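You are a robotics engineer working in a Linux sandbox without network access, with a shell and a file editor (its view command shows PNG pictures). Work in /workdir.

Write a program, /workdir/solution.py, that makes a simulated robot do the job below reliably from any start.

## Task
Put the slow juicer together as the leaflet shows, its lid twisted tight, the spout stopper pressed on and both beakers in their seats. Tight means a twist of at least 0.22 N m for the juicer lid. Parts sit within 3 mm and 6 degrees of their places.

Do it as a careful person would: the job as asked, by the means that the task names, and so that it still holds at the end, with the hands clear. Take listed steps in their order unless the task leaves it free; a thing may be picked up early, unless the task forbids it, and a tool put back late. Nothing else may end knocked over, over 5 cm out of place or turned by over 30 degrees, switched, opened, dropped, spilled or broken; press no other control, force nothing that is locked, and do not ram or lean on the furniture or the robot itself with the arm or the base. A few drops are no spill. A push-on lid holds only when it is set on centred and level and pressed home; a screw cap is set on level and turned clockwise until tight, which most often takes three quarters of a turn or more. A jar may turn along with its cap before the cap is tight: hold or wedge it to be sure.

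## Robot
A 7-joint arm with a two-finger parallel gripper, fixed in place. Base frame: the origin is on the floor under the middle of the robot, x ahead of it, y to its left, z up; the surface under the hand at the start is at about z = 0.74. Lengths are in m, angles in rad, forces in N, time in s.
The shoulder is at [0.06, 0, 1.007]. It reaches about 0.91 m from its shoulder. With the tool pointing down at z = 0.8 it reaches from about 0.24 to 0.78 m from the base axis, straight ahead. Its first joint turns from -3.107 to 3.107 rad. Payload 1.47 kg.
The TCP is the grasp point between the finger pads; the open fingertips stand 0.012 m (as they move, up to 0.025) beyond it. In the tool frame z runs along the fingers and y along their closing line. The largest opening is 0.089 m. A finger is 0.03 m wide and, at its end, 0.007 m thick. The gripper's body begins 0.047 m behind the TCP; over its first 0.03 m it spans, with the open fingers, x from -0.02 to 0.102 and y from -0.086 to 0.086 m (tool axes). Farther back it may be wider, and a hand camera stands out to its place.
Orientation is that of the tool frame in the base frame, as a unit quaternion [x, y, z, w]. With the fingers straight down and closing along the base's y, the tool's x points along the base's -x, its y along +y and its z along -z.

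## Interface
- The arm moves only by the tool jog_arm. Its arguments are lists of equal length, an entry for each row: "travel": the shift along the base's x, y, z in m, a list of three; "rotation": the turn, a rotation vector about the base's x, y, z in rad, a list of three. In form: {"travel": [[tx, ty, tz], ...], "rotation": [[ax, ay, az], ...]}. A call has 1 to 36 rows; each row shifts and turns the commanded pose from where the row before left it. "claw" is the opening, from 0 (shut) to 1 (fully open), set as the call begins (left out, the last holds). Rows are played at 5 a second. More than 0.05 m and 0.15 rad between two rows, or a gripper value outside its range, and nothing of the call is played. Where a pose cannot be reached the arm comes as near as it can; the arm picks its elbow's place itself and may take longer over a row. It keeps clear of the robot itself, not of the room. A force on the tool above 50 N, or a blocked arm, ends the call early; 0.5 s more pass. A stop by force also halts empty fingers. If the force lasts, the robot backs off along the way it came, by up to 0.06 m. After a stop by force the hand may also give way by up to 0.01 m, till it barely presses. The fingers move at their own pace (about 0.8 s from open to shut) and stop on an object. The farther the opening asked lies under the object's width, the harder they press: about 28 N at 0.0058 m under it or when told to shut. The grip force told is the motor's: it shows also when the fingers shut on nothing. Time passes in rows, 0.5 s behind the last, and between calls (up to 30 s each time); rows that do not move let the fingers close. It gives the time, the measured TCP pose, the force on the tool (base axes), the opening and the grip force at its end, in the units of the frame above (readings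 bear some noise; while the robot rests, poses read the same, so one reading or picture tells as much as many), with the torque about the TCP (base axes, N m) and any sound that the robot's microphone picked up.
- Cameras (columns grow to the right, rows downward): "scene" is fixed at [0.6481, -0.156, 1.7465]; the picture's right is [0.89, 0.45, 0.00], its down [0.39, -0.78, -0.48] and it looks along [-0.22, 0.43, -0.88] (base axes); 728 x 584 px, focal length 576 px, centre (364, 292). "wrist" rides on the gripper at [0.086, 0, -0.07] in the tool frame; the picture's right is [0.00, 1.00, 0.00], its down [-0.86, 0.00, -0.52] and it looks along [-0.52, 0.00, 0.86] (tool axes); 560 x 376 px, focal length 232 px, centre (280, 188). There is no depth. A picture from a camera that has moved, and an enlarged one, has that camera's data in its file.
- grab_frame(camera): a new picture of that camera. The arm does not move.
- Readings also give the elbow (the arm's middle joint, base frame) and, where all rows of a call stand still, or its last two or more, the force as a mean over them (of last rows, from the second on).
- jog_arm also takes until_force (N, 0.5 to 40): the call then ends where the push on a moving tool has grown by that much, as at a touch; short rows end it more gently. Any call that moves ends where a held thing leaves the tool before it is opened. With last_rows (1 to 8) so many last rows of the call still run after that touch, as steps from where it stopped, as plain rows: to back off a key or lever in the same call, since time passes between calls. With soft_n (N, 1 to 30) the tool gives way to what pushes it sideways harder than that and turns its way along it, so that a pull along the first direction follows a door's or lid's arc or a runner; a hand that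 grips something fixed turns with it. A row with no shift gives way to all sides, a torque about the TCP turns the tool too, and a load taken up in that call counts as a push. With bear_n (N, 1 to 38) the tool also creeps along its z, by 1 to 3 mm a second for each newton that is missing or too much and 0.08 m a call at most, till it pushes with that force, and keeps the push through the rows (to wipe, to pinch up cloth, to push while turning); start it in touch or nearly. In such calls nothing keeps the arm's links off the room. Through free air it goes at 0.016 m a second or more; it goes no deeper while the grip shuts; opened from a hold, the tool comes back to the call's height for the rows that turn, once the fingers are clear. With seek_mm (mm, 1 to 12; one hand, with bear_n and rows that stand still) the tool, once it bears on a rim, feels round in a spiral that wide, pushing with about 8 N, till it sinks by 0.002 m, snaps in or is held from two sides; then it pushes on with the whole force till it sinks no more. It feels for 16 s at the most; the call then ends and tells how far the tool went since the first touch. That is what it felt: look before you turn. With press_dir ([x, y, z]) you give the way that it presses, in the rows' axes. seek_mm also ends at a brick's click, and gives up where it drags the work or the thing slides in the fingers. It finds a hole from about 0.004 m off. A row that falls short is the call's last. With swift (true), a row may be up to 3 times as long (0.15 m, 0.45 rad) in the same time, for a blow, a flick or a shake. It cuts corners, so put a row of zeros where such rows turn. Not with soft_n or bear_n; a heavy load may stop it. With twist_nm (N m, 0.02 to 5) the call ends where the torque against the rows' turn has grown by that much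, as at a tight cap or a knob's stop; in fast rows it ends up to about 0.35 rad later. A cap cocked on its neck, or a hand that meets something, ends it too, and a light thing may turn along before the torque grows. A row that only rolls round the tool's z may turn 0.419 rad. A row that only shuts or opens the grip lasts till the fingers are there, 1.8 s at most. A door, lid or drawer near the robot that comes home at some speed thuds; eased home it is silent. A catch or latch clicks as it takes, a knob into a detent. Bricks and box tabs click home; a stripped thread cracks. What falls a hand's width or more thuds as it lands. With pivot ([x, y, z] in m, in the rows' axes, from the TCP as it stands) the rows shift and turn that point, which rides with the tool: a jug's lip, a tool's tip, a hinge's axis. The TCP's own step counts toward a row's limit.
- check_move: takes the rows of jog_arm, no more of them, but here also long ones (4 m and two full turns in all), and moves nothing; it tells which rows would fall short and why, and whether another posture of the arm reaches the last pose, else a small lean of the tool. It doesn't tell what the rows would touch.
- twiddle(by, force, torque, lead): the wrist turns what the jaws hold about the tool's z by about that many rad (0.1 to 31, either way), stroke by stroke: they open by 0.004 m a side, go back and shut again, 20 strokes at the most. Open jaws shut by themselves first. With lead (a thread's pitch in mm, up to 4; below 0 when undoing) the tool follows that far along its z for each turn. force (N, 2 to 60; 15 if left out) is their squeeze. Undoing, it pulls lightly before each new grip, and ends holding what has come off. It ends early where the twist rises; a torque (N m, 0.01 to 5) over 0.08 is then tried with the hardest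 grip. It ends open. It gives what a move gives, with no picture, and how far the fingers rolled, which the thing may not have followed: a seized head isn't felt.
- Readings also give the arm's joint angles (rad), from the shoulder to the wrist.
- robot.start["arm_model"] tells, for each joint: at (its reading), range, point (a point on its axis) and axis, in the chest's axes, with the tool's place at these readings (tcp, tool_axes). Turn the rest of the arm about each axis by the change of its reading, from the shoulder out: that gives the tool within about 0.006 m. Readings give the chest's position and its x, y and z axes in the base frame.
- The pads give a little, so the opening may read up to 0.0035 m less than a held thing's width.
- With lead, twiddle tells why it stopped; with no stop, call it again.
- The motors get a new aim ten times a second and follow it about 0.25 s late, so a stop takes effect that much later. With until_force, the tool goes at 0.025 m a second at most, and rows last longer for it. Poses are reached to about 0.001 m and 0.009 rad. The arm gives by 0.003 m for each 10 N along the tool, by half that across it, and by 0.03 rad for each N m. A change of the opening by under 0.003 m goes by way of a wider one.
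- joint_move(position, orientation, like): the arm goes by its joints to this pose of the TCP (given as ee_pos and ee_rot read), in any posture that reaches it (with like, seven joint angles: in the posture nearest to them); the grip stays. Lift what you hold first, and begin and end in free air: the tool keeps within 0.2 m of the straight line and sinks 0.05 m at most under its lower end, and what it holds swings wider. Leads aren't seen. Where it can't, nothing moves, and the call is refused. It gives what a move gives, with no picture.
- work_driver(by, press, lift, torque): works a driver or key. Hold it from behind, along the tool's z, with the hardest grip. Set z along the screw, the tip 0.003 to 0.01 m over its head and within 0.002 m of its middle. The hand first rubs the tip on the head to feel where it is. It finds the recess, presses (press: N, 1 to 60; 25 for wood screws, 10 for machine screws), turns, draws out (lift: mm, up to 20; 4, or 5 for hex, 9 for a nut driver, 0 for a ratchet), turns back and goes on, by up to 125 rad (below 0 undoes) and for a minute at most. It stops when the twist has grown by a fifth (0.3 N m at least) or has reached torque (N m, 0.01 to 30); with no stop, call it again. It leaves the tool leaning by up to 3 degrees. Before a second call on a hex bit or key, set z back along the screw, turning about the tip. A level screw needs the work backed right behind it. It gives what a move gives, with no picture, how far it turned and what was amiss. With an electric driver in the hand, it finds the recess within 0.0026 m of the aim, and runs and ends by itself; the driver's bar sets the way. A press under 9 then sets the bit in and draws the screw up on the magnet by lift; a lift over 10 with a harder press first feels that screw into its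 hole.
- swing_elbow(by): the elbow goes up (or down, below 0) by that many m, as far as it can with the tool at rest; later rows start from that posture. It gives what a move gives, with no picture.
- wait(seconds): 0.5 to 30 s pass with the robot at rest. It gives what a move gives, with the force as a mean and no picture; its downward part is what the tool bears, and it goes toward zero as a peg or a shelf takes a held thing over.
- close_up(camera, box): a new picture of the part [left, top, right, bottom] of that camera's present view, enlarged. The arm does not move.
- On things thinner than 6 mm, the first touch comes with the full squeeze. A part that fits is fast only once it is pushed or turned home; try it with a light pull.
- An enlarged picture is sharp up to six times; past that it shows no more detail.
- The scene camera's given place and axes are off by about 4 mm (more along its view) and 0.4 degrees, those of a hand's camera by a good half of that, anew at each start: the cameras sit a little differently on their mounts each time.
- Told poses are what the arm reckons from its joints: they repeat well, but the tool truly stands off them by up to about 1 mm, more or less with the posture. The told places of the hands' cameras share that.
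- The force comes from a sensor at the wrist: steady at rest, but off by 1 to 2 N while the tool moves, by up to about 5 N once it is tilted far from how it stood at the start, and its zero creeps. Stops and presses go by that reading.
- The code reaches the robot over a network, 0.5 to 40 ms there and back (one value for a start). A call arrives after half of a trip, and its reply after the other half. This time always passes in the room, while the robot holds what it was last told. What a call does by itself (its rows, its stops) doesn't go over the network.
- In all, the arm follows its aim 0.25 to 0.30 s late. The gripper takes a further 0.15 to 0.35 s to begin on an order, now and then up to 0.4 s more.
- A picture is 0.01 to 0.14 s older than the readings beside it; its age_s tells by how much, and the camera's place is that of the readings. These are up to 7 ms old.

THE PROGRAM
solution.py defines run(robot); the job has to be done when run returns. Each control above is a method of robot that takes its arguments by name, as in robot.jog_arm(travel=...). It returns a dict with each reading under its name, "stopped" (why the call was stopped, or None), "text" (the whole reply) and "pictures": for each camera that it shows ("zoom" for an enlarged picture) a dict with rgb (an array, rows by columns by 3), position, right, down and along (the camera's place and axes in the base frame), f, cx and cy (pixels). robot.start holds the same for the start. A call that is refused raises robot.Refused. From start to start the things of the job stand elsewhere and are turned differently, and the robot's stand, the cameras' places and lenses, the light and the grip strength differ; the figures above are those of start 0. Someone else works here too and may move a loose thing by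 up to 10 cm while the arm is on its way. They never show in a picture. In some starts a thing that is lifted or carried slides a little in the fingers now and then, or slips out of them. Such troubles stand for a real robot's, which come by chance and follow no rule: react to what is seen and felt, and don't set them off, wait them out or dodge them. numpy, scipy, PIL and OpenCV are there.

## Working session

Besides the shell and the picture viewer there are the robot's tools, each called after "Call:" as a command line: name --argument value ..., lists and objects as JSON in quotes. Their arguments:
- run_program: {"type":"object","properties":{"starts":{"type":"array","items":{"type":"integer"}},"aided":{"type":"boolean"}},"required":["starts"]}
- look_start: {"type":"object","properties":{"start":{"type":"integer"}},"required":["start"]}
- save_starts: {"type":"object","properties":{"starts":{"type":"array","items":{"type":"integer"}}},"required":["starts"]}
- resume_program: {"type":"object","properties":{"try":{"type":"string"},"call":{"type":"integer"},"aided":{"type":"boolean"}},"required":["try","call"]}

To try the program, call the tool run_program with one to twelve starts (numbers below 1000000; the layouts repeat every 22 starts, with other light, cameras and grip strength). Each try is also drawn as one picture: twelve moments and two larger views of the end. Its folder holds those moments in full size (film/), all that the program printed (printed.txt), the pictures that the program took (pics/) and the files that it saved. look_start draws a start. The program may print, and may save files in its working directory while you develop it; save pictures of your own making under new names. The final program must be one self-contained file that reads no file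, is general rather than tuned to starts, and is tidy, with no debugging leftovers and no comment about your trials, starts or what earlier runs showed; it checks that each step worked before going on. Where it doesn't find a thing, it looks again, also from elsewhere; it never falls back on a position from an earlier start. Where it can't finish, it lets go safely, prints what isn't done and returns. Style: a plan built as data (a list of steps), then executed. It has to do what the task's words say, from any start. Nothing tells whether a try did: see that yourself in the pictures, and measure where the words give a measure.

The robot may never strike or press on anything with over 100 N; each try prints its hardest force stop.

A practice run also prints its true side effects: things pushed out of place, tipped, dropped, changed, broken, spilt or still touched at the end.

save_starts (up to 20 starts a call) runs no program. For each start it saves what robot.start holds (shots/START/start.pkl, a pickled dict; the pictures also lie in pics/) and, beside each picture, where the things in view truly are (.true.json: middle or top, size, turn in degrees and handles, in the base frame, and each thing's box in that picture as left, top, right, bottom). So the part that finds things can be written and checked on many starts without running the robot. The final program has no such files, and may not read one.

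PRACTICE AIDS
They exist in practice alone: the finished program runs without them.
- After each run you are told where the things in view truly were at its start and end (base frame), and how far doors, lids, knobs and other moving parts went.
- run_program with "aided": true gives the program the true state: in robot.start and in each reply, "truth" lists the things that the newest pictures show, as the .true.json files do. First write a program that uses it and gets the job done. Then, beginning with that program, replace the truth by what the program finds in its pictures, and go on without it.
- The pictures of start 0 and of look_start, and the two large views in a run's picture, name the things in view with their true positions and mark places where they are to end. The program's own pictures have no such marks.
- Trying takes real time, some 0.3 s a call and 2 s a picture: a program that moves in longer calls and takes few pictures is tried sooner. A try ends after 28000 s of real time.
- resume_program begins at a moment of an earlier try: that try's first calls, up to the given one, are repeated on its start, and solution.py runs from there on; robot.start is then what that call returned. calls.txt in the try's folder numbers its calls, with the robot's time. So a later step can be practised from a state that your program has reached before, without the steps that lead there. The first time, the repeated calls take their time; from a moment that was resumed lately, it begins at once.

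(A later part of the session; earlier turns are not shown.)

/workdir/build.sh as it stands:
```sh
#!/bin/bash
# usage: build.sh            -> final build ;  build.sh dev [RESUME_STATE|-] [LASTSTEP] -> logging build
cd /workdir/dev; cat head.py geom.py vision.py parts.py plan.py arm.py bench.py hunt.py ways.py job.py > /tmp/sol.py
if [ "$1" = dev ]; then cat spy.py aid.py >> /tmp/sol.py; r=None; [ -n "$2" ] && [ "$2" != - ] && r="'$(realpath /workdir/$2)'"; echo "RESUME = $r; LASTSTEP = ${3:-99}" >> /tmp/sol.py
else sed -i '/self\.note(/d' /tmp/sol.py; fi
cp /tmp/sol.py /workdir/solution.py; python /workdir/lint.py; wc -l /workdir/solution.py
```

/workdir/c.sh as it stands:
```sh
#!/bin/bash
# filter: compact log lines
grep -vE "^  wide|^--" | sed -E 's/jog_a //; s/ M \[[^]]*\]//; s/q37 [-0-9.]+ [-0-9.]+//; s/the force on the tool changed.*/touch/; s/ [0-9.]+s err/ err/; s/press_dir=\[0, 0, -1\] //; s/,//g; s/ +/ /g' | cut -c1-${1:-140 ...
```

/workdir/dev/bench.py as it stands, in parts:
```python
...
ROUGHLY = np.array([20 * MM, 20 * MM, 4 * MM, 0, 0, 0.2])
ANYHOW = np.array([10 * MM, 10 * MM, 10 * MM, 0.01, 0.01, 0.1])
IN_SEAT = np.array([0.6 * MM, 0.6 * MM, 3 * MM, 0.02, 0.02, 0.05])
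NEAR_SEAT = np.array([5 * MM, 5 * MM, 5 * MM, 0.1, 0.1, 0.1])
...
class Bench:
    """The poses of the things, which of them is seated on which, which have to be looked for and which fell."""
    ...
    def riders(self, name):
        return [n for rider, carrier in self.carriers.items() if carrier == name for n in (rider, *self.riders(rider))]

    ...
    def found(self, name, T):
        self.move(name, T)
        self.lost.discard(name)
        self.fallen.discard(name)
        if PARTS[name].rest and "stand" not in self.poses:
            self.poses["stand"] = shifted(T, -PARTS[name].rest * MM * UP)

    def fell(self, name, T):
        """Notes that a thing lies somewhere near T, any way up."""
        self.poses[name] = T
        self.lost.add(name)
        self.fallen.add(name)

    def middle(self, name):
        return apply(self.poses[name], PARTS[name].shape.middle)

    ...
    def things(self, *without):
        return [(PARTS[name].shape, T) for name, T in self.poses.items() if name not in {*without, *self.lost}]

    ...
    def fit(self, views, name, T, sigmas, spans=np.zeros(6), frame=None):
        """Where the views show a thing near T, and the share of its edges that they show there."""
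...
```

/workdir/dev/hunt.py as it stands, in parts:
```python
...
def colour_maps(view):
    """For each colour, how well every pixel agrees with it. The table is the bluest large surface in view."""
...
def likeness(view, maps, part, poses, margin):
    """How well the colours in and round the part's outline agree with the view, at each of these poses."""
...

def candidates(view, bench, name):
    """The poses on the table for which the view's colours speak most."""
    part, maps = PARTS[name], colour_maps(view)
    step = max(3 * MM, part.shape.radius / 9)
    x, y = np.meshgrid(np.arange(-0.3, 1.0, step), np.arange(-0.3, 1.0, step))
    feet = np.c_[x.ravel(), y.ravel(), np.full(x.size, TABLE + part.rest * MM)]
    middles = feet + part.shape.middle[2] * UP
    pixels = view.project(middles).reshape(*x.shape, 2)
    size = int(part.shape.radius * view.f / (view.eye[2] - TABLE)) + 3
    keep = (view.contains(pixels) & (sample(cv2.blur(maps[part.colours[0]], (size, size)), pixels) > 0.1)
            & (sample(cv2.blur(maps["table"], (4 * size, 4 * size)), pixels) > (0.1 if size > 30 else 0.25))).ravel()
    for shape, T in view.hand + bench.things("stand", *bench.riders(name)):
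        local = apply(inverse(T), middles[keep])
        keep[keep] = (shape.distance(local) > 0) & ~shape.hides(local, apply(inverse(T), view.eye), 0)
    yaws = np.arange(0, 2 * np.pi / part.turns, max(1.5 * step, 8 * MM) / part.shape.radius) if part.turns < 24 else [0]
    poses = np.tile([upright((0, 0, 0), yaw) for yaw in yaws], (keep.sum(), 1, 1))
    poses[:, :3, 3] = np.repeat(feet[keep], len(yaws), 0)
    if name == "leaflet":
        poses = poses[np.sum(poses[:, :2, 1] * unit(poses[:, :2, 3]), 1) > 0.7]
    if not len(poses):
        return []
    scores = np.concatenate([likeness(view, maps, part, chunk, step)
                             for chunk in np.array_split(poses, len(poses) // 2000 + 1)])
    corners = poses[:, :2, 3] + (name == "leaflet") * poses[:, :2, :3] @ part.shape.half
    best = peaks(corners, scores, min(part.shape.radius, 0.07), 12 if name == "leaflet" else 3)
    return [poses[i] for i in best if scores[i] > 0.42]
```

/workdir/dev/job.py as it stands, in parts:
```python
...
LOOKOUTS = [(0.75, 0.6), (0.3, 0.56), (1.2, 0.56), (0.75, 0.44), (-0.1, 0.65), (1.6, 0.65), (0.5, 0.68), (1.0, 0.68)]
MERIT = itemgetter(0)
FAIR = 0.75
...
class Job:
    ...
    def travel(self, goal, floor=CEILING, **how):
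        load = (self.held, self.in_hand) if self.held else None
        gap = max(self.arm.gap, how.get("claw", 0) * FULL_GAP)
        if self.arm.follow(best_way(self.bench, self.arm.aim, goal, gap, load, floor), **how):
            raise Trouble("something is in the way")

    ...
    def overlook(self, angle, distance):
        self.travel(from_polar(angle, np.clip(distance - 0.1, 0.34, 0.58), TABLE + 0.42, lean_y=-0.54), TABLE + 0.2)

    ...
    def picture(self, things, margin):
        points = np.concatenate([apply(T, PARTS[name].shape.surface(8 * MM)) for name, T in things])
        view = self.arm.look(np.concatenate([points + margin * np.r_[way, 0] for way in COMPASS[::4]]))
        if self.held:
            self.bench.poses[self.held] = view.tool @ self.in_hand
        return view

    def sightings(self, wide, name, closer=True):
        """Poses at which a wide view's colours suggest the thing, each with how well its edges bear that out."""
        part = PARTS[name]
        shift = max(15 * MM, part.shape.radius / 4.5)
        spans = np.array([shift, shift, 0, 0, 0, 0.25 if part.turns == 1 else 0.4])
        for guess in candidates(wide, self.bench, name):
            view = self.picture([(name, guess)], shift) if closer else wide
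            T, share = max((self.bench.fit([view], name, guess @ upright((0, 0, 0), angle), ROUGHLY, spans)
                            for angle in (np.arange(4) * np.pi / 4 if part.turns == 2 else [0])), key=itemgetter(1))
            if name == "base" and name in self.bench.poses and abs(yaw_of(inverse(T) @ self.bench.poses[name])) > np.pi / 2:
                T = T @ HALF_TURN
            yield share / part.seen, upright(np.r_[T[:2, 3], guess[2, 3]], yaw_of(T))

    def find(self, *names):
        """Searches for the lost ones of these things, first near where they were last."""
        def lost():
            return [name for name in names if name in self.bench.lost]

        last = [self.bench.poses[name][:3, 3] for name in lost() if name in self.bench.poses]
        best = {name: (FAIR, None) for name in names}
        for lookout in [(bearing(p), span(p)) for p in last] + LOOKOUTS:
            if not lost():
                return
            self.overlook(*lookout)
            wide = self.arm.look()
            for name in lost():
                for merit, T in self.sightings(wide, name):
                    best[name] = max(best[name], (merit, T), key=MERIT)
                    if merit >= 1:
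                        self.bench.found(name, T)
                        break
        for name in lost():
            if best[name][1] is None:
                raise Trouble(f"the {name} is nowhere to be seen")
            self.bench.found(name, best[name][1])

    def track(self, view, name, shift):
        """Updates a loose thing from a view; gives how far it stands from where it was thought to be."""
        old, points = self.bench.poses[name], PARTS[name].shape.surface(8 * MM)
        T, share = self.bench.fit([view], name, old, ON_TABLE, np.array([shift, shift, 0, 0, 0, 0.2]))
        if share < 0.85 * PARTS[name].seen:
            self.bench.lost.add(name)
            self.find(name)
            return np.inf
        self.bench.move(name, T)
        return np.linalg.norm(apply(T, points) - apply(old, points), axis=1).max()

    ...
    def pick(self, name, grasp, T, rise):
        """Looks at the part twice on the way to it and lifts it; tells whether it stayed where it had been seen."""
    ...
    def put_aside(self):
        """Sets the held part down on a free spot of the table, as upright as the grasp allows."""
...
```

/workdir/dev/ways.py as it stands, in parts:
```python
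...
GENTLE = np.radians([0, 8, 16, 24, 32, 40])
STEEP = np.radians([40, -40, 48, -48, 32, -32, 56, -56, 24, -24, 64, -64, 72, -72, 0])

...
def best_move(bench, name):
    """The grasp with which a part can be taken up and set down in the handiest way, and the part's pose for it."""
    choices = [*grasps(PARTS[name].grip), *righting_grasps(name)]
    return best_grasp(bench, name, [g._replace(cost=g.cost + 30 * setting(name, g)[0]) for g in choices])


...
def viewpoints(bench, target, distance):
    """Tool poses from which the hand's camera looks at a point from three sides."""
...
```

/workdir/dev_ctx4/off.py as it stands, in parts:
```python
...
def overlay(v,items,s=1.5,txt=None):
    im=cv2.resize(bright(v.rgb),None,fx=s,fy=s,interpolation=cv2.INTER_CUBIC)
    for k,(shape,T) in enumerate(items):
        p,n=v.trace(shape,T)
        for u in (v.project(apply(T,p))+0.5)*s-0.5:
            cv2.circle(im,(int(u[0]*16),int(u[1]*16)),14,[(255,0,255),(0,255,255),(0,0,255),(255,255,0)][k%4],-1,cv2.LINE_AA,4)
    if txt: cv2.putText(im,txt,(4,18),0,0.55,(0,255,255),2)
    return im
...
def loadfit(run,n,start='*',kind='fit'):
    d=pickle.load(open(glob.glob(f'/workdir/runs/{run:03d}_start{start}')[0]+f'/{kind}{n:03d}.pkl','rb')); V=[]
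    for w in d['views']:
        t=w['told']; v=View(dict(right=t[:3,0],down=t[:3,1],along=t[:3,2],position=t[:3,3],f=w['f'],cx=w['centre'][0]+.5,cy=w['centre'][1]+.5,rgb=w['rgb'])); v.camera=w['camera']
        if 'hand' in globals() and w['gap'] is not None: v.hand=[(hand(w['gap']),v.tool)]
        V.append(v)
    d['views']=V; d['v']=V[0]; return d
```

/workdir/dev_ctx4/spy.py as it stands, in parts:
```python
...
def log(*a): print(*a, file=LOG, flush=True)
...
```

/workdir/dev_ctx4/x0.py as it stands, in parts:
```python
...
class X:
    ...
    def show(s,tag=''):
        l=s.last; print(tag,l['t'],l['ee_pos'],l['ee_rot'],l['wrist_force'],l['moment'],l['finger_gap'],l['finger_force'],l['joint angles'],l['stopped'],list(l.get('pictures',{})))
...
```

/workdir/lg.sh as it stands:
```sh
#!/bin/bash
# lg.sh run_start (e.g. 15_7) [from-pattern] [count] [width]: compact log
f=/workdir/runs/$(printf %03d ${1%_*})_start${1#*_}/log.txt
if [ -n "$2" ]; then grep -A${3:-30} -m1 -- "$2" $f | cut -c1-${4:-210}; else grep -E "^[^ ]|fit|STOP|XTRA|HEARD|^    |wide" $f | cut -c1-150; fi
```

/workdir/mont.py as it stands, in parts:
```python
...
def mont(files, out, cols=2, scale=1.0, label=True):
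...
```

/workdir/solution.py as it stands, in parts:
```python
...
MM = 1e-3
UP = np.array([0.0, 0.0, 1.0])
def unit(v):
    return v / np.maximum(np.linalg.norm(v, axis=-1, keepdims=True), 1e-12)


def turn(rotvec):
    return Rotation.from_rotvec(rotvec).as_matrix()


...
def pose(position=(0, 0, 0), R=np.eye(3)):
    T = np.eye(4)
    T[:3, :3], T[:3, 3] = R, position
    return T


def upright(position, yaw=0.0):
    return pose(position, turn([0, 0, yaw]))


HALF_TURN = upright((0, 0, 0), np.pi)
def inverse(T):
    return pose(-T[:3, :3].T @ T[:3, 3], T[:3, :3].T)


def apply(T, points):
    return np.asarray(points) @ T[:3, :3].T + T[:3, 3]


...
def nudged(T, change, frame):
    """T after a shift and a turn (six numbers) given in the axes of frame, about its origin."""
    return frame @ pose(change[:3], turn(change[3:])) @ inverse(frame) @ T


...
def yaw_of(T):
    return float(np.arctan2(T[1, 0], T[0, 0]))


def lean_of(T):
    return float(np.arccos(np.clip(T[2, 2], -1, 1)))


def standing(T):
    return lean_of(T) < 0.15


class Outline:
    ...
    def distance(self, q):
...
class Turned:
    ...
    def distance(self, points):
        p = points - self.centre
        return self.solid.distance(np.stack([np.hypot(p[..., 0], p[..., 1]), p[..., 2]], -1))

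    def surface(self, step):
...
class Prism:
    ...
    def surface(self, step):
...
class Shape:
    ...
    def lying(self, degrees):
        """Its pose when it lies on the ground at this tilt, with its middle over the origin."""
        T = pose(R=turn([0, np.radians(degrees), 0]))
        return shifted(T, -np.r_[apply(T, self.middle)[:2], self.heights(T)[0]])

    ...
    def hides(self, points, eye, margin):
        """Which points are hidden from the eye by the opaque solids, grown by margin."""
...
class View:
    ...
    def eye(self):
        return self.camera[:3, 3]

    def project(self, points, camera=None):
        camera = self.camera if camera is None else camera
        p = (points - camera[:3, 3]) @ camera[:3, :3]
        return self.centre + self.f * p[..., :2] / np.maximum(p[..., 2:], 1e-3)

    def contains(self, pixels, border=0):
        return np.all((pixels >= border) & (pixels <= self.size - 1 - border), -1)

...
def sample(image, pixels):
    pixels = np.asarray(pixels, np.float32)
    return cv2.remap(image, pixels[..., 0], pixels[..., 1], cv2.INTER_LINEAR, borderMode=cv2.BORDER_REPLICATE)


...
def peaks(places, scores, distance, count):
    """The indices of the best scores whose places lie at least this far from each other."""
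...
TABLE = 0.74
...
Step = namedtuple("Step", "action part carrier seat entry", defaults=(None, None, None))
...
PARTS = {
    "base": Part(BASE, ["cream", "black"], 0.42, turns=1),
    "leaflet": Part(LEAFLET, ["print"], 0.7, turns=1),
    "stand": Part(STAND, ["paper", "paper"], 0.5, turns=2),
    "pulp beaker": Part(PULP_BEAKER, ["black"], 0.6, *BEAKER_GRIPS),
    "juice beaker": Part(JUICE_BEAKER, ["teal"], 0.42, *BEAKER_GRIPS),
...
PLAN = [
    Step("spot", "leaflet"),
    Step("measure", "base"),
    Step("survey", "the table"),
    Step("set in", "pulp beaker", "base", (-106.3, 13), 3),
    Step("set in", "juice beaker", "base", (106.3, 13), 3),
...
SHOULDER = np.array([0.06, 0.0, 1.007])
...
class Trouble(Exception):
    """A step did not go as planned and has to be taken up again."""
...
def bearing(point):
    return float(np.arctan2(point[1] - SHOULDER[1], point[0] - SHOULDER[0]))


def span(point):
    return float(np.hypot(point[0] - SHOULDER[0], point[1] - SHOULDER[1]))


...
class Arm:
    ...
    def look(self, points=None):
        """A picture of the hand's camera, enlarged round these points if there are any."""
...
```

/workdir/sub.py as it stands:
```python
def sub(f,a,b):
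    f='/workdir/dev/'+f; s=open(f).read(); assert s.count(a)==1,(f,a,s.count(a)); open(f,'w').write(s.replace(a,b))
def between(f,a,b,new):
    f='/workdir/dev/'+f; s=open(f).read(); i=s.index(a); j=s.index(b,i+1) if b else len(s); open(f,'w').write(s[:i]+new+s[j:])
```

View /workdir/tmp/o.png

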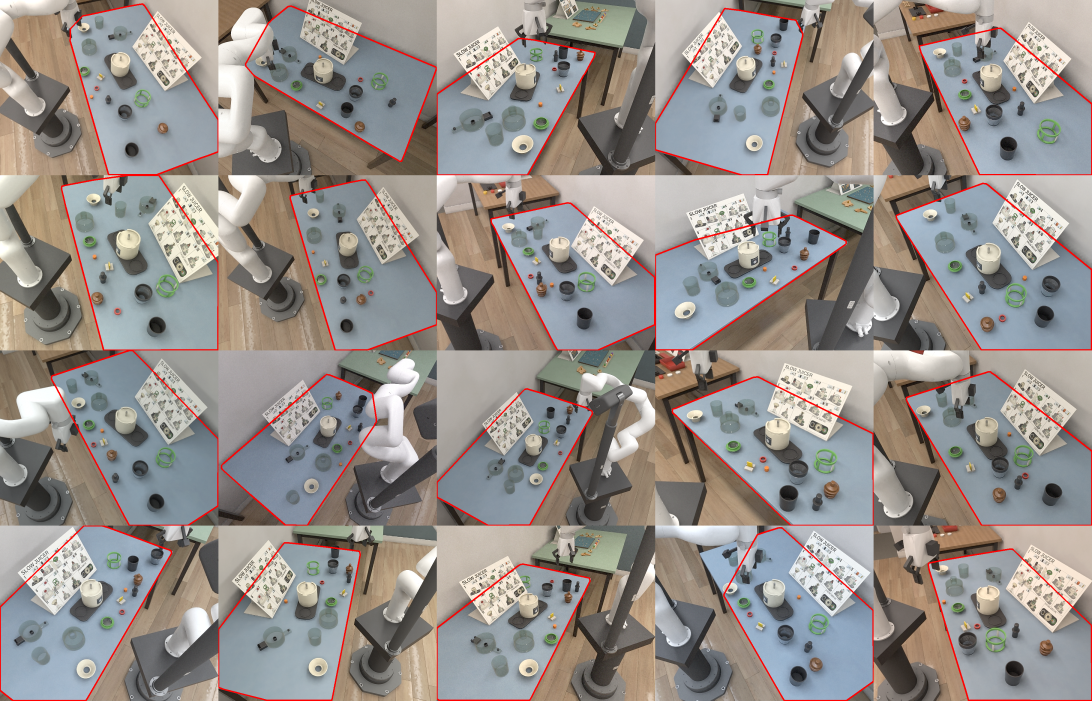

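```bash
cd /workdir; cat > tmp/ed3.py <<'EOF'
from sub import *
sub('ways.py', "64, -64, 72, -72, 0])", "64, -64, 0])")
between('hunt.py', 'def candidates', None, '''def scores_of(view, maps, part, poses, margin):
    return np.concatenate([likeness(view, maps, part, chunk, margin)
                           for chunk in np.array_split(poses, len(poses) // 2000 + 1)])


def candidates(view, bench, name):
    """The poses on the table for which the view's colours speak most."""
    part, maps, fallen = PARTS[name], colour_maps(view), name in bench.fallen
    step = max(3 * MM, part.shape.radius / (6 if fallen else 9))
    x, y = np.meshgrid(np.arange(-0.3, 1.0, step), np.arange(-0.3, 1.0, step))
    feet = np.c_[x.ravel(), y.ravel(), np.full(x.size, TABLE + (not fallen) * part.rest * MM)]
    middles = feet + part.shape.middle[2] * UP
    pixels = view.project(middles).reshape(*x.shape, 2)
    size = int(part.shape.radius * view.f / (view.eye[2] - TABLE)) + 3
    keep = (view.contains(pixels) & (sample(cv2.blur(maps[part.colours[0]], (size, size)), pixels) > 0.1)
            & (sample(cv2.blur(maps["table"], (4 * size, 4 * size)), pixels) > (0.1 if size > 30 else 0.25))).ravel()
    for shape, T in view.hand + bench.things("stand", *bench.riders(name)):
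        local = apply(inverse(T), middles[keep])
        keep[keep] = (shape.distance(local) > 0) & ~shape.hides(local, apply(inverse(T), view.eye), 0)
    attitudes = []
    for tilt in part.tilts if fallen else [0]:
        turns = 1 if tilt % 180 else part.turns
        yaws = np.arange(0, 2 * np.pi / turns, max(1.5 * step, 8 * MM) / part.shape.radius) if turns < 24 else [0]
        attitudes += [upright((0, 0, 0), yaw) @ part.shape.lying(tilt) for yaw in yaws]
    poses = np.tile(attitudes, (keep.sum(), 1, 1))
    poses[:, :3, 3] += np.repeat(feet[keep], len(attitudes), 0)
    if name == "leaflet":
        poses = poses[np.sum(poses[:, :2, 1] * unit(poses[:, :2, 3]), 1) > 0.7]
    if not len(poses):
        return []
    scores = scores_of(view, maps, part, poses, step)
    marks = poses[:, :2, 3] + poses[:, :2, :3] @ (part.shape.half if name == "leaflet" else part.shape.middle)
    best = peaks(marks, scores, min(part.shape.radius, 0.07), 12 if name == "leaflet" else 3)
    return [poses[i] for i in best if scores[i] > (0.3 if fallen else 0.42)]


def outlines(views, part, middle, spread):
    """Poses near a point, any way up, whose outlines agree best with the colours in the views."""
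    shape, maps, dice = part.shape, [colour_maps(view) for view in views], np.random.default_rng(0)
    skin = shape.surface(shape.radius / 5) - shape.middle
    R = Rotation.random(12000, random_state=0).as_matrix()
    centres = middle + spread * dice.uniform(-1, 1, (len(R), 3))
    for noise, kept in ((0.25, 150), (0.12, 80), (0.06, 40), (0, 8)):
        centres[:, 2] = np.maximum(centres[:, 2], TABLE - (R[:, 2] @ skin.T).min(1))
        poses = np.tile(np.eye(4), (len(R), 1, 1))
        poses[:, :3, :3], poses[:, :3, 3] = R, centres - R @ shape.middle
        scores = sum(scores_of(view, m, part, poses, 3 * MM) for view, m in zip(views, maps))
        marks = np.c_[centres / shape.radius, R[:, :, 2], R[:, :, 0] * (part.turns < 24)]
        best = peaks(marks, scores, 0.35, kept)
        again = np.repeat(best, 4000 // kept)
        R = turn(noise * dice.normal(size=(len(again), 3))) @ R[again]
        centres = centres[again] + 0.6 * noise * shape.radius * dice.normal(size=(len(again), 3))
    return poses[best]


def any_pose(views, bench, name, middle, spread):
    """The pose near a point, any way up, that the views speak for most, and the share of its edges that they show."""
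    part = PARTS[name]
    over_end = nudged(np.eye(4), np.r_[0, 0, 0, np.pi, 0, 0], pose(part.shape.middle))
    fits = []
    for guess in outlines(views, part, middle, spread):
        for T in (guess, guess @ over_end):
            fits.append(bench.fit(views, name, T, ANY_WAY_UP, np.array([3 * MM] * 3 + [0] * 3), T @ pose(part.shape.middle)))
    T, share = max(fits, key=itemgetter(1))
    if part.reversible and T[:3, 2] @ (UP + 0.5 * unit(SHOULDER - T[:3, 3]) * [1, 1, 0]) < 0:
        T = T @ over_end
    if part.turns == 24 and lean_of(T) % np.pi > 0:
        T = T @ upright((0, 0, 0), np.arctan2(-T[2, 1], -T[2, 0]))
    return T, share
''')
sub('bench.py', "IN_SEAT = ", "ANY_WAY_UP = np.array([10 * MM, 10 * MM, 10 * MM, 0.3, 0.3, 0.3])\nIN_SEAT = ")
between('job.py', '    def sightings', '    def track', '''    def sightings(self, wide, name, closer=True):
        """Poses at which a wide view's colours suggest the thing, each with how well its edges bear that out."""
        part = PARTS[name]
        shift = max(15 * MM, part.shape.radius / 4.5)
        spans = np.array([shift, shift, 0, 0, 0, 0.25 if part.turns == 1 else 0.4])
        for guess in candidates(wide, self.bench, name):
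            if name in self.bench.fallen:
                yield self.examine(name, apply(guess, part.shape.middle), np.full(3, shift))
                continue
            view = self.picture([(name, guess)], shift) if closer else wide
            T, share = max((self.bench.fit([view], name, guess @ upright((0, 0, 0), angle), ROUGHLY, spans)
                            for angle in (np.arange(4) * np.pi / 4 if part.turns == 2 else [0])), key=itemgetter(1))
            if name == "base" and name in self.bench.poses and abs(yaw_of(inverse(T) @ self.bench.poses[name])) > np.pi / 2:
                T = T @ HALF_TURN
            yield share / part.seen, upright(np.r_[T[:2, 3], guess[2, 3]], yaw_of(T))

    def examine(self, name, middle, spread):
        """Looks from three sides for a part near a point; gives how well its edges are seen, and its pose."""
        part, views = PARTS[name], []
        for tool in viewpoints(self.bench, middle, 0.19 + part.shape.radius):
            self.travel(tool, claw=1.0)
            views.append(self.arm.look(middle + (part.shape.radius + spread.max() + 0.02) * np.r_[np.eye(3), -np.eye(3)]))
        if len(views) < 2:
            return 0, None
        T, share = any_pose(views, self.bench, name, middle, spread)
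        return share / part.seen, T

    def find(self, *names):
        """Searches for the lost ones of these things, first near where they were last, then lying any way up."""
        def lost():
            return sorted((name for name in names if name in self.bench.lost), key=self.bench.fallen.__contains__)

        last = [self.bench.middle(name) for name in lost() if name in self.bench.poses]
        best = {name: (FAIR, None) for name in names}
        for _ in range(2):
            for lookout in [(bearing(p), span(p)) for p in last] + LOOKOUTS:
                if not lost():
                    return
                self.overlook(*lookout)
                wide = self.arm.look()
                for name in lost():
                    for merit, T in self.sightings(wide, name):
                        best[name] = max(best[name], (merit, T), key=MERIT)
                        if merit >= 1:
                            self.bench.found(name, T)
                            break
            for name in lost():
                if PARTS[name].grip and name not in self.bench.fallen:
                    self.bench.fallen.add(name)
                    best[name] = FAIR, None
                elif best[name][1] is None:
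                    raise Trouble(f"the {name} is nowhere to be seen")
                else:
                    self.bench.found(name, best[name][1])

''')
EOF
PYTHONPATH=. python tmp/ed3.py
cat >> dev/spy.py <<'EOF'
def _pack(v): return dict(rgb=v.rgb.astype(np.uint8), told=v.told, camera=v.camera, f=v.f, centre=v.centre, gap=LAST.get('gap'))
_any = any_pose
def any_pose(views, bench, name, middle, spread):
    t = time.time(); Bench.fit = _fit
    try: T, share = _any(views, bench, name, middle, spread)
    finally: Bench.fit = _spyfit
    LAST['fit'] += 1; e = LAST['truth'].get(name); tr = ''
    if e: tr = f"err {((apply(T, PARTS[name].shape.middle) - e['centre']) * 1e3).round(1)} true tilt {e['tilt']}"
    log(f"  any{LAST['fit']:03d} {name} {share:.2f} at {((apply(T, PARTS[name].shape.middle) - TABLE * UP) * 1e3).round()} tilt {np.degrees(lean_of(T)):.1f} {time.time() - t:.0f}s {tr}")
    pickle.dump(dict(views=[_pack(v) for v in views], name=name, middle=middle, spread=spread, T2=T, share=share, bench=bench.__dict__, truth=LAST['truth']), open(f"any{LAST['fit']:03d}.pkl", 'wb'))
    return T, share
EOF
cat > dev/lay.py <<'EOF'

# practice harness: lays parts down, then lets the program right them again
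LAYS = {0: ['stopper', 'auger', 'cage', 'gate', 'pulp beaker', 'hopper', 'ring'], 1: ['pusher', 'basket', 'juice beaker', 'lid', 'sieve', 'gate', 'hopper']}
def _lay(self, step):
    name = step.part; part = PARTS[name]
    try:
        PARTS[name] = part._replace(tilts=(step.entry,))
        self.find(name); fell = self.bench.fell
        grasp, T = best_move(self.bench, name)
        if grasp is None: return log('cannot lay', name, step.entry)
        if not self.pick(name, grasp, T, 0.05): raise Trouble('moved')
        self.put_aside()
    finally: PARTS[name] = part
    self.bench.fell(name, self.bench.poses[name]); self.find(name)
def _right(self, step):
    for _ in range(4):
        self.find(step.part)
        if standing(self.bench.poses[step.part]): return
        grasp, T = best_move(self.bench, step.part)
        if grasp is None: return log('cannot right', step.part)
        if self.pick(step.part, grasp, T, 0.05): self.put_aside()
Job.lay, Job.right = _lay, _right
def lay_plan(names):
    out = []
    for n in names:
        t = PARTS[n].tilts
        out.append(Step('lay', n, None, None, 90 if n == 'gate' else t[1]))
        if t[-1] == 180 and n != 'pusher': out.append(Step('lay', n, None, None, 180))
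        if n != 'gate': out.append(Step('right', n))
    return out
_run2 = run
def run(robot):
    k = int(round(robot.start['ee_pos'][1] * 1e4))
    PLAN[3:-1] = lay_plan(LAYS[int(k != 4071)])
    _run2(robot)
EOF
./build.sh dev; cat dev/lay.py >> solution.py
```

```text
1727 /workdir/solution.py
```

Call:
run_program --starts '[0,8]' --aided true

```text
start 0: the program ran to its end; ended at 520 s after 246 calls; force stops 0; side effects: juicer wiper is still touched; picture: runs/018_start0/film.png
truly, at the start (base frame, m): juicer base middle [0.408, 0.485, 0.815], turned 143.0 degrees; juice beaker middle [0.076, 0.801, 0.78], turned -113.0 degrees; pulp beaker middle [0.691, 0.026, 0.78], turned -23.0 degrees; juice sieve middle [0.2, 0.359, 0.755], turned 164.0 degrees; juicer bowl middle [0.272, 0.785, 0.767], turned 44.0 degrees; pulp gate middle [0.32, 0.373, 0.762], turned -12.0 degrees; sealing ring middle [0.337, 0.286, 0.746], turned 58.0 degrees; wiper cage middle [0.63, 0.34, 0.773], turned 34.0 degrees; strainer basket middle [0.574, 0.198, 0.781], turned -15.0 degrees; juicer auger middle [0.803, 0.219, 0.782], turned 117.0 degrees; feed hopper middle [-0.01, 0.704, 0.76], turned -136.0 degrees; food pusher middle [0.449, 0.234, 0.783], turned -171.0 degrees; spout stopper middle [0.339, 0.215, 0.75], turned 170.0 degrees; juicer lid middle [0.127, 0.552, 0.79], turned 50.0 degrees; small drying stand middle [0.32, 0.373, 0.746], turned -12.0 degrees
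truly, at the end (base frame, m): juicer base middle [0.408, 0.485, 0.815], turned 143.0 degrees; juice beaker middle [0.076, 0.801, 0.78], turned -113.0 degrees; pulp beaker middle [0.691, 0.026, 0.78], turned -23.0 degrees; juice sieve middle [0.2, 0.359, 0.755], turned 164.0 degrees; juicer bowl middle [0.272, 0.785, 0.767], turned 44.0 degrees; pulp gate middle [0.32, 0.373, 0.762], turned -12.0 degrees; sealing ring middle [0.337, 0.286, 0.746], turned 58.0 degrees; wiper cage middle [0.48, 0.331, 1.141], turned 136.0 degrees; strainer basket middle [0.574, 0.198, 0.781], turned -15.0 degrees; juicer auger middle [0.527, 0.286, 0.769], turned -115.0 degrees; feed hopper middle [-0.01, 0.704, 0.76], turned -136.0 degrees; food pusher middle [0.449, 0.234, 0.783], turned -171.0 degrees; spout stopper middle [0.58, 0.074, 0.75], turned 11.0 degrees; juicer lid middle [0.127, 0.552, 0.79], turned 50.0 degrees; small drying stand middle [0.32, 0.373, 0.746], turned -12.0 degrees
lay cage: the fingers did not close on the cage
lay cage: the fingers did not close on the cage
lay cage: the fingers did not close on the cage
lay cage: the fingers did not close on the cage
lay cage: the fingers did not close on the cage
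lay cage: the fingers did not close on the cage
Not done: lay cage; lay cage; right cage; lay gate; lay pulp beaker; lay pulp beaker; right pulp beaker; lay hopper; lay hopper; right hopper; lay ring; right ring
real 452

start 8: the program ran to its end; ended at 4019 s after 1352 calls; force stops 0; side effects: none; picture: runs/018_start8/film.png
truly, at the start (base frame, m): juicer base middle [0.41, 0.539, 0.815], turned -47.0 degrees; juice beaker middle [0.166, 0.796, 0.78], turned -135.0 degrees; pulp beaker middle [0.669, 0.133, 0.78], turned 27.0 degrees; juice sieve middle [0.237, 0.515, 0.755], turned 112.0 degrees; juicer bowl middle [0.296, 0.756, 0.767], turned 48.0 degrees; pulp gate middle [0.266, 0.381, 0.762], turned -30.0 degrees; sealing ring middle [0.384, 0.268, 0.746], turned 171.0 degrees; wiper cage middle [0.632, 0.433, 0.773], turned -124.0 degrees; strainer basket middle [0.556, 0.332, 0.781], turned 31.0 degrees; juicer auger middle [0.481, 0.207, 0.782], turned 18.0 degrees; feed hopper middle [0.027, 0.777, 0.76], turned -32.0 degrees; food pusher middle [0.706, 0.307, 0.783], turned -34.0 degrees; spout stopper middle [0.356, 0.441, 0.75], turned 110.0 degrees; juicer lid middle [0.141, 0.611, 0.79], turned 35.0 degrees; small drying stand middle [0.266, 0.381, 0.746], turned -30.0 degrees
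truly, at the end (base frame, m): juicer base middle [0.41, 0.539, 0.815], turned -47.0 degrees; juice beaker middle [0.589, 0.223, 0.78], turned 50.0 degrees; pulp beaker middle [0.669, 0.133, 0.78], turned 27.0 degrees; juice sieve middle [0.28, 0.482, 0.755], turned -146.0 degrees; juicer bowl middle [0.296, 0.756, 0.767], turned 48.0 degrees; pulp gate middle [0.266, 0.381, 0.762], turned -30.0 degrees; sealing ring middle [0.384, 0.268, 0.746], turned 171.0 degrees; wiper cage middle [0.632, 0.433, 0.773], turned -124.0 degrees; strainer basket middle [0.536, 0.322, 0.781], turned 9.0 degrees; juicer auger middle [0.481, 0.207, 0.782], turned 18.0 degrees; feed hopper middle [0.568, 0.125, 0.76], turned -24.0 degrees; food pusher middle [0.704, 0.274, 0.783], turned -143.0 degrees; spout stopper middle [0.356, 0.441, 0.75], turned 110.0 degrees; juicer lid middle [0.135, 0.62, 0.79], turned 34.0 degrees; small drying stand middle [0.266, 0.381, 0.746], turned -30.0 degrees
lay basket: moved
lay basket: moved
The juicer is put together.
real 3565
```

```bash
cd /workdir; for s in 0 8; do grep -E "^==|any|^[a-z]|STOP sto|HEARD" runs/018_start$s/log.txt | grep -v "force on the" | ./c.sh 130 | head -70; done
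```

```text
== 0 spot leaflet call 0 0.0 0
== 1 measure base call 4 10.9 11
== 2 survey the table call 20 39.5 39
== 3 lay stopper call 46 72.0 85
 any048 stopper 0.88 at [577. 77. 8.] tilt 89.3 err [-0.1 1.1 -3.5] true tilt 90
== 4 lay stopper call 75 130.0 133
cannot lay stopper 180
== 5 right stopper call 75 130.0 133
== 6 lay auger call 92 170.2 165
 any055 auger 0.49 at [523. 288. 45.] tilt 157.3 err [-4. 2. 16.1] true tilt 84
== 7 right auger call 121 227.3 214
cannot right auger
== 8 lay cage call 121 227.3 214
lay cage: the fingers did not close on the cage
 any058 cage 0.61 at [630. 338. 30.] tilt 0.2 err [-0.3 0.5 -3.1] true tilt 0
lay cage: the fingers did not close on the cage
 any061 cage 0.60 at [626. 339. 30.] tilt 0.3 err [-0.5 1.1 -3.2] true tilt 0
lay cage: the fingers did not close on the cage
 any064 cage 0.44 at [625. 341. 30.] tilt 1.0 err [-0.9 1. -3. ] true tilt 0
lay cage: the fingers did not close on the cage
 any067 cage 0.57 at [625. 342. 30.] tilt 0.6 err [-0.4 1.1 -3.2] true tilt 0
lay cage: the fingers did not close on the cage
 any070 cage 0.61 at [622. 344. 30.] tilt 0.1 err [ 0.1 1.1 -3.3] true tilt 0
lay cage: the fingers did not close on the cage
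== 20 stand clear of the juicer call 245 512.9 446
real 452
== 0 spot leaflet call 0 0.0 0
== 1 measure base call 4 10.8 12
== 2 survey the table call 20 39.5 41
== 3 lay pusher call 37 49.7 72
 any039 pusher 0.33 at [568. 331. 51.] tilt 52.2 err [ -6.1 141.2 32.4] true tilt 84
 any040 pusher 0.63 at [575. 190. 17.] tilt 84.5 err [ 1. 0.1 -2.3] true tilt 84
== 4 right pusher call 76 150.4 149
== 5 lay basket call 94 192.7 177
lay basket: moved
lay basket: moved
 any053 basket 0.19 at [498. 460. 43.] tilt 85.2 err [-36.1 134.1 8.3] true tilt 80
 any054 basket 0.19 at [675. 139. 53.] tilt 152.5 err [ 140.5 -186.8 18.4] true tilt 80
 any055 basket 0.54 at [535. 326. 35.] tilt 80.4 err [ 1. 0.2 -0.1] true tilt 80
== 6 lay basket call 162 354.0 325
 any059 basket 0.19 at [486. 465. 35.] tilt 80.4 14s 
 any060 basket 0.20 at [672. 120. 46.] tilt 94.6 12s 
 any061 basket 0.39 at [537. 324. 41.] tilt 179.4 11s 
 any062 basket 0.19 at [485. 467. 40.] tilt 104.3 15s 
 any063 basket 0.19 at [544. 320. 47.] tilt 167.5 11s 
 any064 basket 0.21 at [674. 140. 57.] tilt 144.2 12s 
 any065 basket 0.17 at [494. 460. 44.] tilt 88.7 17s 
 any066 basket 0.19 at [671. 132. 48.] tilt 112.6 12s 
 any067 basket 0.21 at [542. 321. 44.] tilt 168.2 11s 
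 any068 basket 0.20 at [342. 628. 35.] tilt 96.8 14s 
 any069 basket 0.39 at [537. 324. 42.] tilt 178.7 12s 
 any070 basket 0.17 at [477. 463. 37.] tilt 105.2 17s 
 any071 basket 0.18 at [475. 446. 37.] tilt 77.1 16s 
 any072 basket 0.26 at [538. 325. 43.] tilt 176.2 12s 
 any073 basket 0.19 at [673. 140. 59.] tilt 148.4 12s 
 any074 basket 0.18 at [492. 453. 36.] tilt 84.3 15s 
 any075 basket 0.19 at [670. 139. 56.] tilt 143.9 12s 
 any076 basket 0.45 at [537. 324. 41.] tilt 179.8 12s 
 any077 basket 0.21 at [328. 622. 56.] tilt 148.9 14s 
 any078 basket 0.44 at [537. 324. 40.] tilt 179.7 12s 
 any079 basket 0.16 at [479. 457. 40.] tilt 91.5 16s 
 any080 basket 0.17 at [486. 467. 38.] tilt 85.3 14s 
 any081 basket 0.39 at [537. 324. 41.] tilt 178.8 12s 
 any082 basket 0.24 at [411. 169. 55.] tilt 114.0 11s 
 any083 basket 0.18 at [334. 618. 35.] tilt 98.0 13s 
 any084 basket 0.15 at [482. 450. 35.] tilt 100.1 15s 
 any085 basket 0.43 at [537. 324. 40.] tilt 179.4 10s 
== 7 right basket call 462 1348.3 1245
 any089 basket 0.16 at [487. 463. 40.] tilt 73.4 err [-46.2 141.4 2.5] true tilt 80
 any090 basket 0.41 at [535. 322. 37.] tilt 78.9 err [2.1 0.5 0.1] true tilt 80
 any091 basket 0.19 at [672. 146. 44.] tilt 95.1 err [ 138.9 -176. 7.5] true tilt 80
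 any092 basket 0.18 at [495. 458. 43.] tilt 85.5 err [-38.1 136.5 5.9] true tilt 80
 any093 basket 0.22 at [522. 330. 39.] tilt 98.8 err [-11.5 7.8 2. ] true tilt 80
 any094 basket 0.19 at [669. 144. 44.] tilt 92.7 err [ 136.1 -178.3 6.9] true tilt 80
 any095 basket 0.16 at [493. 454. 38.] tilt 83.7 err [-39.7 131.8 1. ] true tilt 80
 any096 basket 0.18 at [672. 138. 57.] tilt 145.3 err [ 139.4 -184. 20.4] true tilt 80
 any097 basket 0.50 at [535. 322. 36.] tilt 80.3 err [ 2.1 0.4 -1.4] true tilt 80
 any098 basket 0.18 at [335. 622. 36.] tilt 98.9 err [-197.7 300.4 -0.8] true tilt 80
 any099 basket 0.34 at [535. 322. 36.] tilt 81.9 err [ 2.4 0.2 -1.3] true tilt 80
 any100 basket 0.17 at [474. 450. 38.] tilt 82.1 err [-59.2 128.4 0.8] true tilt 80
 any101 basket 0.16 at [491. 455. 45.] tilt 87.2 err [-42.4 133.1 8.2] true tilt 80
 any102 basket 0.23 at [538. 325. 35.] tilt 80.7 err [ 4.9 2.7 -2.1] true tilt 80
 any103 basket 0.20 at [675. 126. 57.] tilt 142.0 err [ 141.6 -195.7 20.5] true tilt 80
 any104 basket 0.17 at [495. 456. 39.] tilt 97.3 err [-38.1 134.1 2.1] true tilt 80
 any105 basket 0.21 at [674. 141. 55.] tilt 145.4 err [ 140.6 -181.3 17.7] true tilt 80
 any106 basket 0.21 at [518. 350. 55.] tilt 153.3 err [-15.1 27.6 17.8] true tilt 80
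 any107 basket 0.20 at [327. 618. 50.] tilt 90.1 err [-206.3 296.2 12.9] true tilt 80
 any108 basket 0.49 at [535. 322. 36.] tilt 80.2 err [ 2.1 0.3 -0.7] true tilt 80
 any109 basket 0.16 at [459. 443. 38.] tilt 77.8 err [-74.1 121.1 0.7] true tilt 80
 any110 basket 0.16 at [491. 472. 37.] tilt 81.7 err [-41.9 150.5 0.2] true tilt 80
 any111 basket 0.26 at [535. 322. 35.] tilt 82.2 err [ 2.1 -0.2 -2.1] true tilt 80
 any112 basket 0.16 at [401. 150. 45.] tilt 82.3 err [-132.2 -172. 8.3] true tilt 80
 any113 basket 0.50 at [535. 322. 36.] tilt 79.8 err [ 2.1 0.5 -0.6] true tilt 80
 any114 basket 0.20 at [330. 614. 36.] tilt 94.1 err [-202.6 292.2 -1.1] true tilt 80
 any115 basket 0.16 at [492. 467. 41.] tilt 82.9 err [-41. 145.3 3.9] true tilt 80
== 8 lay juice beaker call 777 2370.7 2119
```

```bash
cd /workdir; grep -E "^==|any|^[a-z]|STOP sto|HEARD" runs/018_start8/log.txt | grep -v "force on the" | ./c.sh 110 | tail -n +70 | awk '/any/{if($3+0>0.3 || $4+0>0.3)print; next}{print}' | head -50; ./lg.sh 18_0 "== 8 lay cage" 16 | ./c.sh | tail -9; ./lg.sh 18_0 "== 3 lay" 44 | ./c.sh | grep -v "n=1 \|claw=1" | tail -28
```

```text
== 8 lay juice beaker call 777 2370.7 2119
 any122 juice beaker 0.40 at [561. 154. 33.] tilt 86.5 err [ 1.6 0.1 -1.3] true tilt 87
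 any132 juice beaker 0.31 at [560. 154. 32.] tilt 87.2 err [ 1.5 -0.2 -1.7] true tilt 87
 any135 juice beaker 0.36 at [561. 154. 33.] tilt 86.9 err [ 1.5 0.1 -0.9] true tilt 87
 any143 juice beaker 0.49 at [561. 154. 33.] tilt 87.4 err [ 1.6 0.2 -0.8] true tilt 87
== 9 lay juice beaker call 1020 3113.5 2781
 any147 juice beaker 0.35 at [562. 156. 41.] tilt 177.8 err [1.3 1. 0.6] true tilt 180
 any153 juice beaker 0.54 at [563. 155. 39.] tilt 179.6 err [ 1.7 -0.5 -0.8] true tilt 180
== 10 right juice beaker call 1110 3383.5 3018
 any161 juice beaker 0.51 at [561. 129. 33.] tilt 87.4 err [ 0.9 0.2 -1.5] true tilt 87
== 11 lay lid call 1197 3623.9 3212
 any168 lid 0.35 at [133. 618. 53.] tilt 94.2 err [ 2.1 1.3 -0.6] true tilt 94
 any171 lid 0.38 at [133. 618. 53.] tilt 94.0 err [ 1.9 0.9 -0.6] true tilt 94
== 12 right lid call 1257 3787.1 3364
== 13 lay sieve call 1274 3827.6 3392
 any178 sieve 0.63 at [282. 482. 15.] tilt 0.5 err [ 1.7 0.5 -0.5] true tilt 0
== 14 lay sieve call 1303 3891.0 3452
cannot lay sieve 180
== 15 right sieve call 1303 3891.0 3452
== 16 lay gate call 1303 3891.0 3452
cannot lay gate 90
== 17 lay hopper call 1303 3891.0 3452
 any182 hopper 0.64 at [569. 127. 29.] tilt 63.2 err [ 1.2 -0.2 -0.7] true tilt 64
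== 18 lay hopper call 1333 3968.2 3520
cannot lay hopper 180
== 19 right hopper call 1333 3968.2 3520
== 20 stand clear of the juicer call 1350 4009.0 3558
real 3565
 #130 t=249.3 n=1 claw=0.00 [596.7 309.6 814.2] F [-0.1 0.3 1.1] gap 8.4 27.3 
lay cage: the fingers did not close on the cage
 #131 t=250.6 n=1 claw=0.23 [596.7 309.5 814.1] F [-0.1 0.4 0.8] gap 21.3 0.0 
 #132 t=252.4 n=6 [597.1 308.3 848.7] F [-0.3 0.2 0.6] gap 21.3 0.0 
 #133 t=258.1 n=25 [543.1 288.5 1160.1] F [0.2 0.2 -0.2] gap 21.3 0.1 
 #136 t=265.7 n=26 claw=1.00 [634.2 299.8 930.0] F [-0.1 -0.1 0.7] gap 88.7 0.0 
 #139 t=271.4 n=20 claw=1.00 [634.7 344.8 935.6] F [0.0 0.1 0.6] gap 88.3 0.0 
 #142 t=277.1 n=20 claw=1.00 [594.5 365.7 929.8] F [-0.1 -0.2 0.7] gap 88.3 0.1 
 any058 cage 0.61 at [630. 338. 30.] tilt 0.2 err [-0.3 0.5 -3.1] true tilt 0
 #56 t=89.0 n=4 [344.1 236.7 815.7] F [0.0 -0.1 -0.2] gap 20.7 28.2 
 #57 t=94.8 n=19 [579.3 56.7 895.3] F [-0.1 0.5 0.2] gap 20.7 28.0 
 fit47 stopper 0.59 d [-0.9 0.0 -0.3] [-0.0 4.8 -0.0] at [579.1 88.4 137.9] err [0.0 0.4 3.7] tilt 90/95.0
 #60 t=98.5 n=9 [579.3 58.1 789.0] F [0.3 0.2 0.6] gap 20.7 27.6 
 #61 t=100.5 n=11 until_force=4 [579.2 58.1 775.0] F [0.3 0.5 0.5] gap 20.7 28.0 STOP row 8: touch
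 #63 t=103.0 n=4 [578.9 34.9 798.2] F [0.1 0.5 0.3] gap 34.8 0.1 
 #64 t=109.3 n=26 [480.7 61.8 1160.5] F [-0.2 0.3 0.0] gap 34.8 0.0 
 any048 stopper 0.88 at [577. 77. 8.] tilt 89.3 err [-0.1 1.1 -3.5] true tilt 90
== 4 lay stopper call 75 130.0 133
cannot lay stopper 180
== 5 right stopper call 75 130.0 133
 #76 t=143.4 n=33 claw=0.39 [577.9 59.1 894.2] F [-0.4 0.4 0.2] gap 34.8 0.0 
 fit49 stopper 0.84 d [0.0 0.1 -1.1] [0.1 -0.0 -0.0] at [576.5 88.2 7.7] err [-0.1 2.2 -3.5] tilt 90/89.3
 #79 t=146.4 n=6 [578.3 46.4 799.1] F [-0.2 0.3 0.5] gap 34.8 0.0 
 fit50 stopper 0.91 d [-0.0 -0.2 -0.0] [-0.1 0.0 0.0] at [576.2 88.2 7.7] err [-0.3 2.2 -3.5] tilt 90/89.3
 #83 t=150.3 n=7 until_force=5 [578.1 61.8 770.0] F [-0.3 0.5 0.5] gap 34.8 0.2 
 #85 t=152.8 n=4 [577.5 62.0 815.1] F [-0.2 0.7 0.4] gap 20.7 28.2 
 #86 t=160.6 n=33 [580.4 56.2 891.0] F [0.0 0.7 0.5] gap 20.7 27.6 
 fit51 stopper 0.84 d [0.9 0.0 4.9] [-0.1 -5.3 0.0] at [579.9 77.4 120.0] err [-0.1 4.6 -6.0] tilt 2/5.0
 #89 t=164.5 n=9 [579.7 54.1 787.7] F [0.1 0.5 0.5] gap 20.7 27.7 
 #90 t=167.5 n=11 until_force=4 [580.3 54.0 764.0] F [-0.1 0.5 1.2] gap 20.7 28.3 STOP row 11: touch
 #92 t=170.2 n=4 [579.5 23.1 775.3] F [0.1 0.7 0.6] gap 34.8 0.1 
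== 6 lay auger call 92 170.2 165
 #93 t=174.2 n=16 claw=0.35 [794.0 214.3 893.9] F [-0.4 -0.2 0.1] gap 30.8 0.0 
 fit52 auger 0.87 d [3.1 -1.7 -0.0] [0.0 0.0 0.0] at [804.2 221.0 -0.0] err [1.2 2.0 0.1] tilt 0/0.0
 #96 t=176.9 n=4 [783.1 199.9 860.0] F [-0.1 0.2 0.2] gap 30.8 0.0 
 fit53 auger 0.91 d [-0.1 -0.0 -0.2] [0.0 0.0 0.0] at [804.0 221.0 -0.2] err [1.0 2.0 -0.1] tilt 0/0.0
 #100 t=180.7 n=6 until_force=5 [797.3 212.8 836.9] F [-0.2 0.3 0.0] gap 30.8 0.0 
```

```bash
cd /workdir; cat > tmp/an.py <<'EOF'
exec(open('/workdir/tmp/pl.py').read().split("if __name__")[0])
def loadany(run,start,n):
    d=loadfit(run,n,start,'any'); b=Bench(); b.__dict__.update(d['bench']); d['b']=b; return d
if __name__=='__main__':
    ims=[]
    for a in sys.argv[1:]:
        r,s,n=map(int,a.split('_')); d=loadany(r,s,n)
        for v in d['views']: ims.append(overlay(v,[(PARTS[d['name']].shape,d['T2'])],0.8,f"{a} {d['name']} {d['share']:.2f}"))
        ims+= [ims[-1]*0]*(3-len(d['views']))
    mont(ims,'tmp/o.png',3)
EOF
python tmp/an.py 18_0_48 18_0_55 18_8_61 18_8_99
```

```text
(no output)
```

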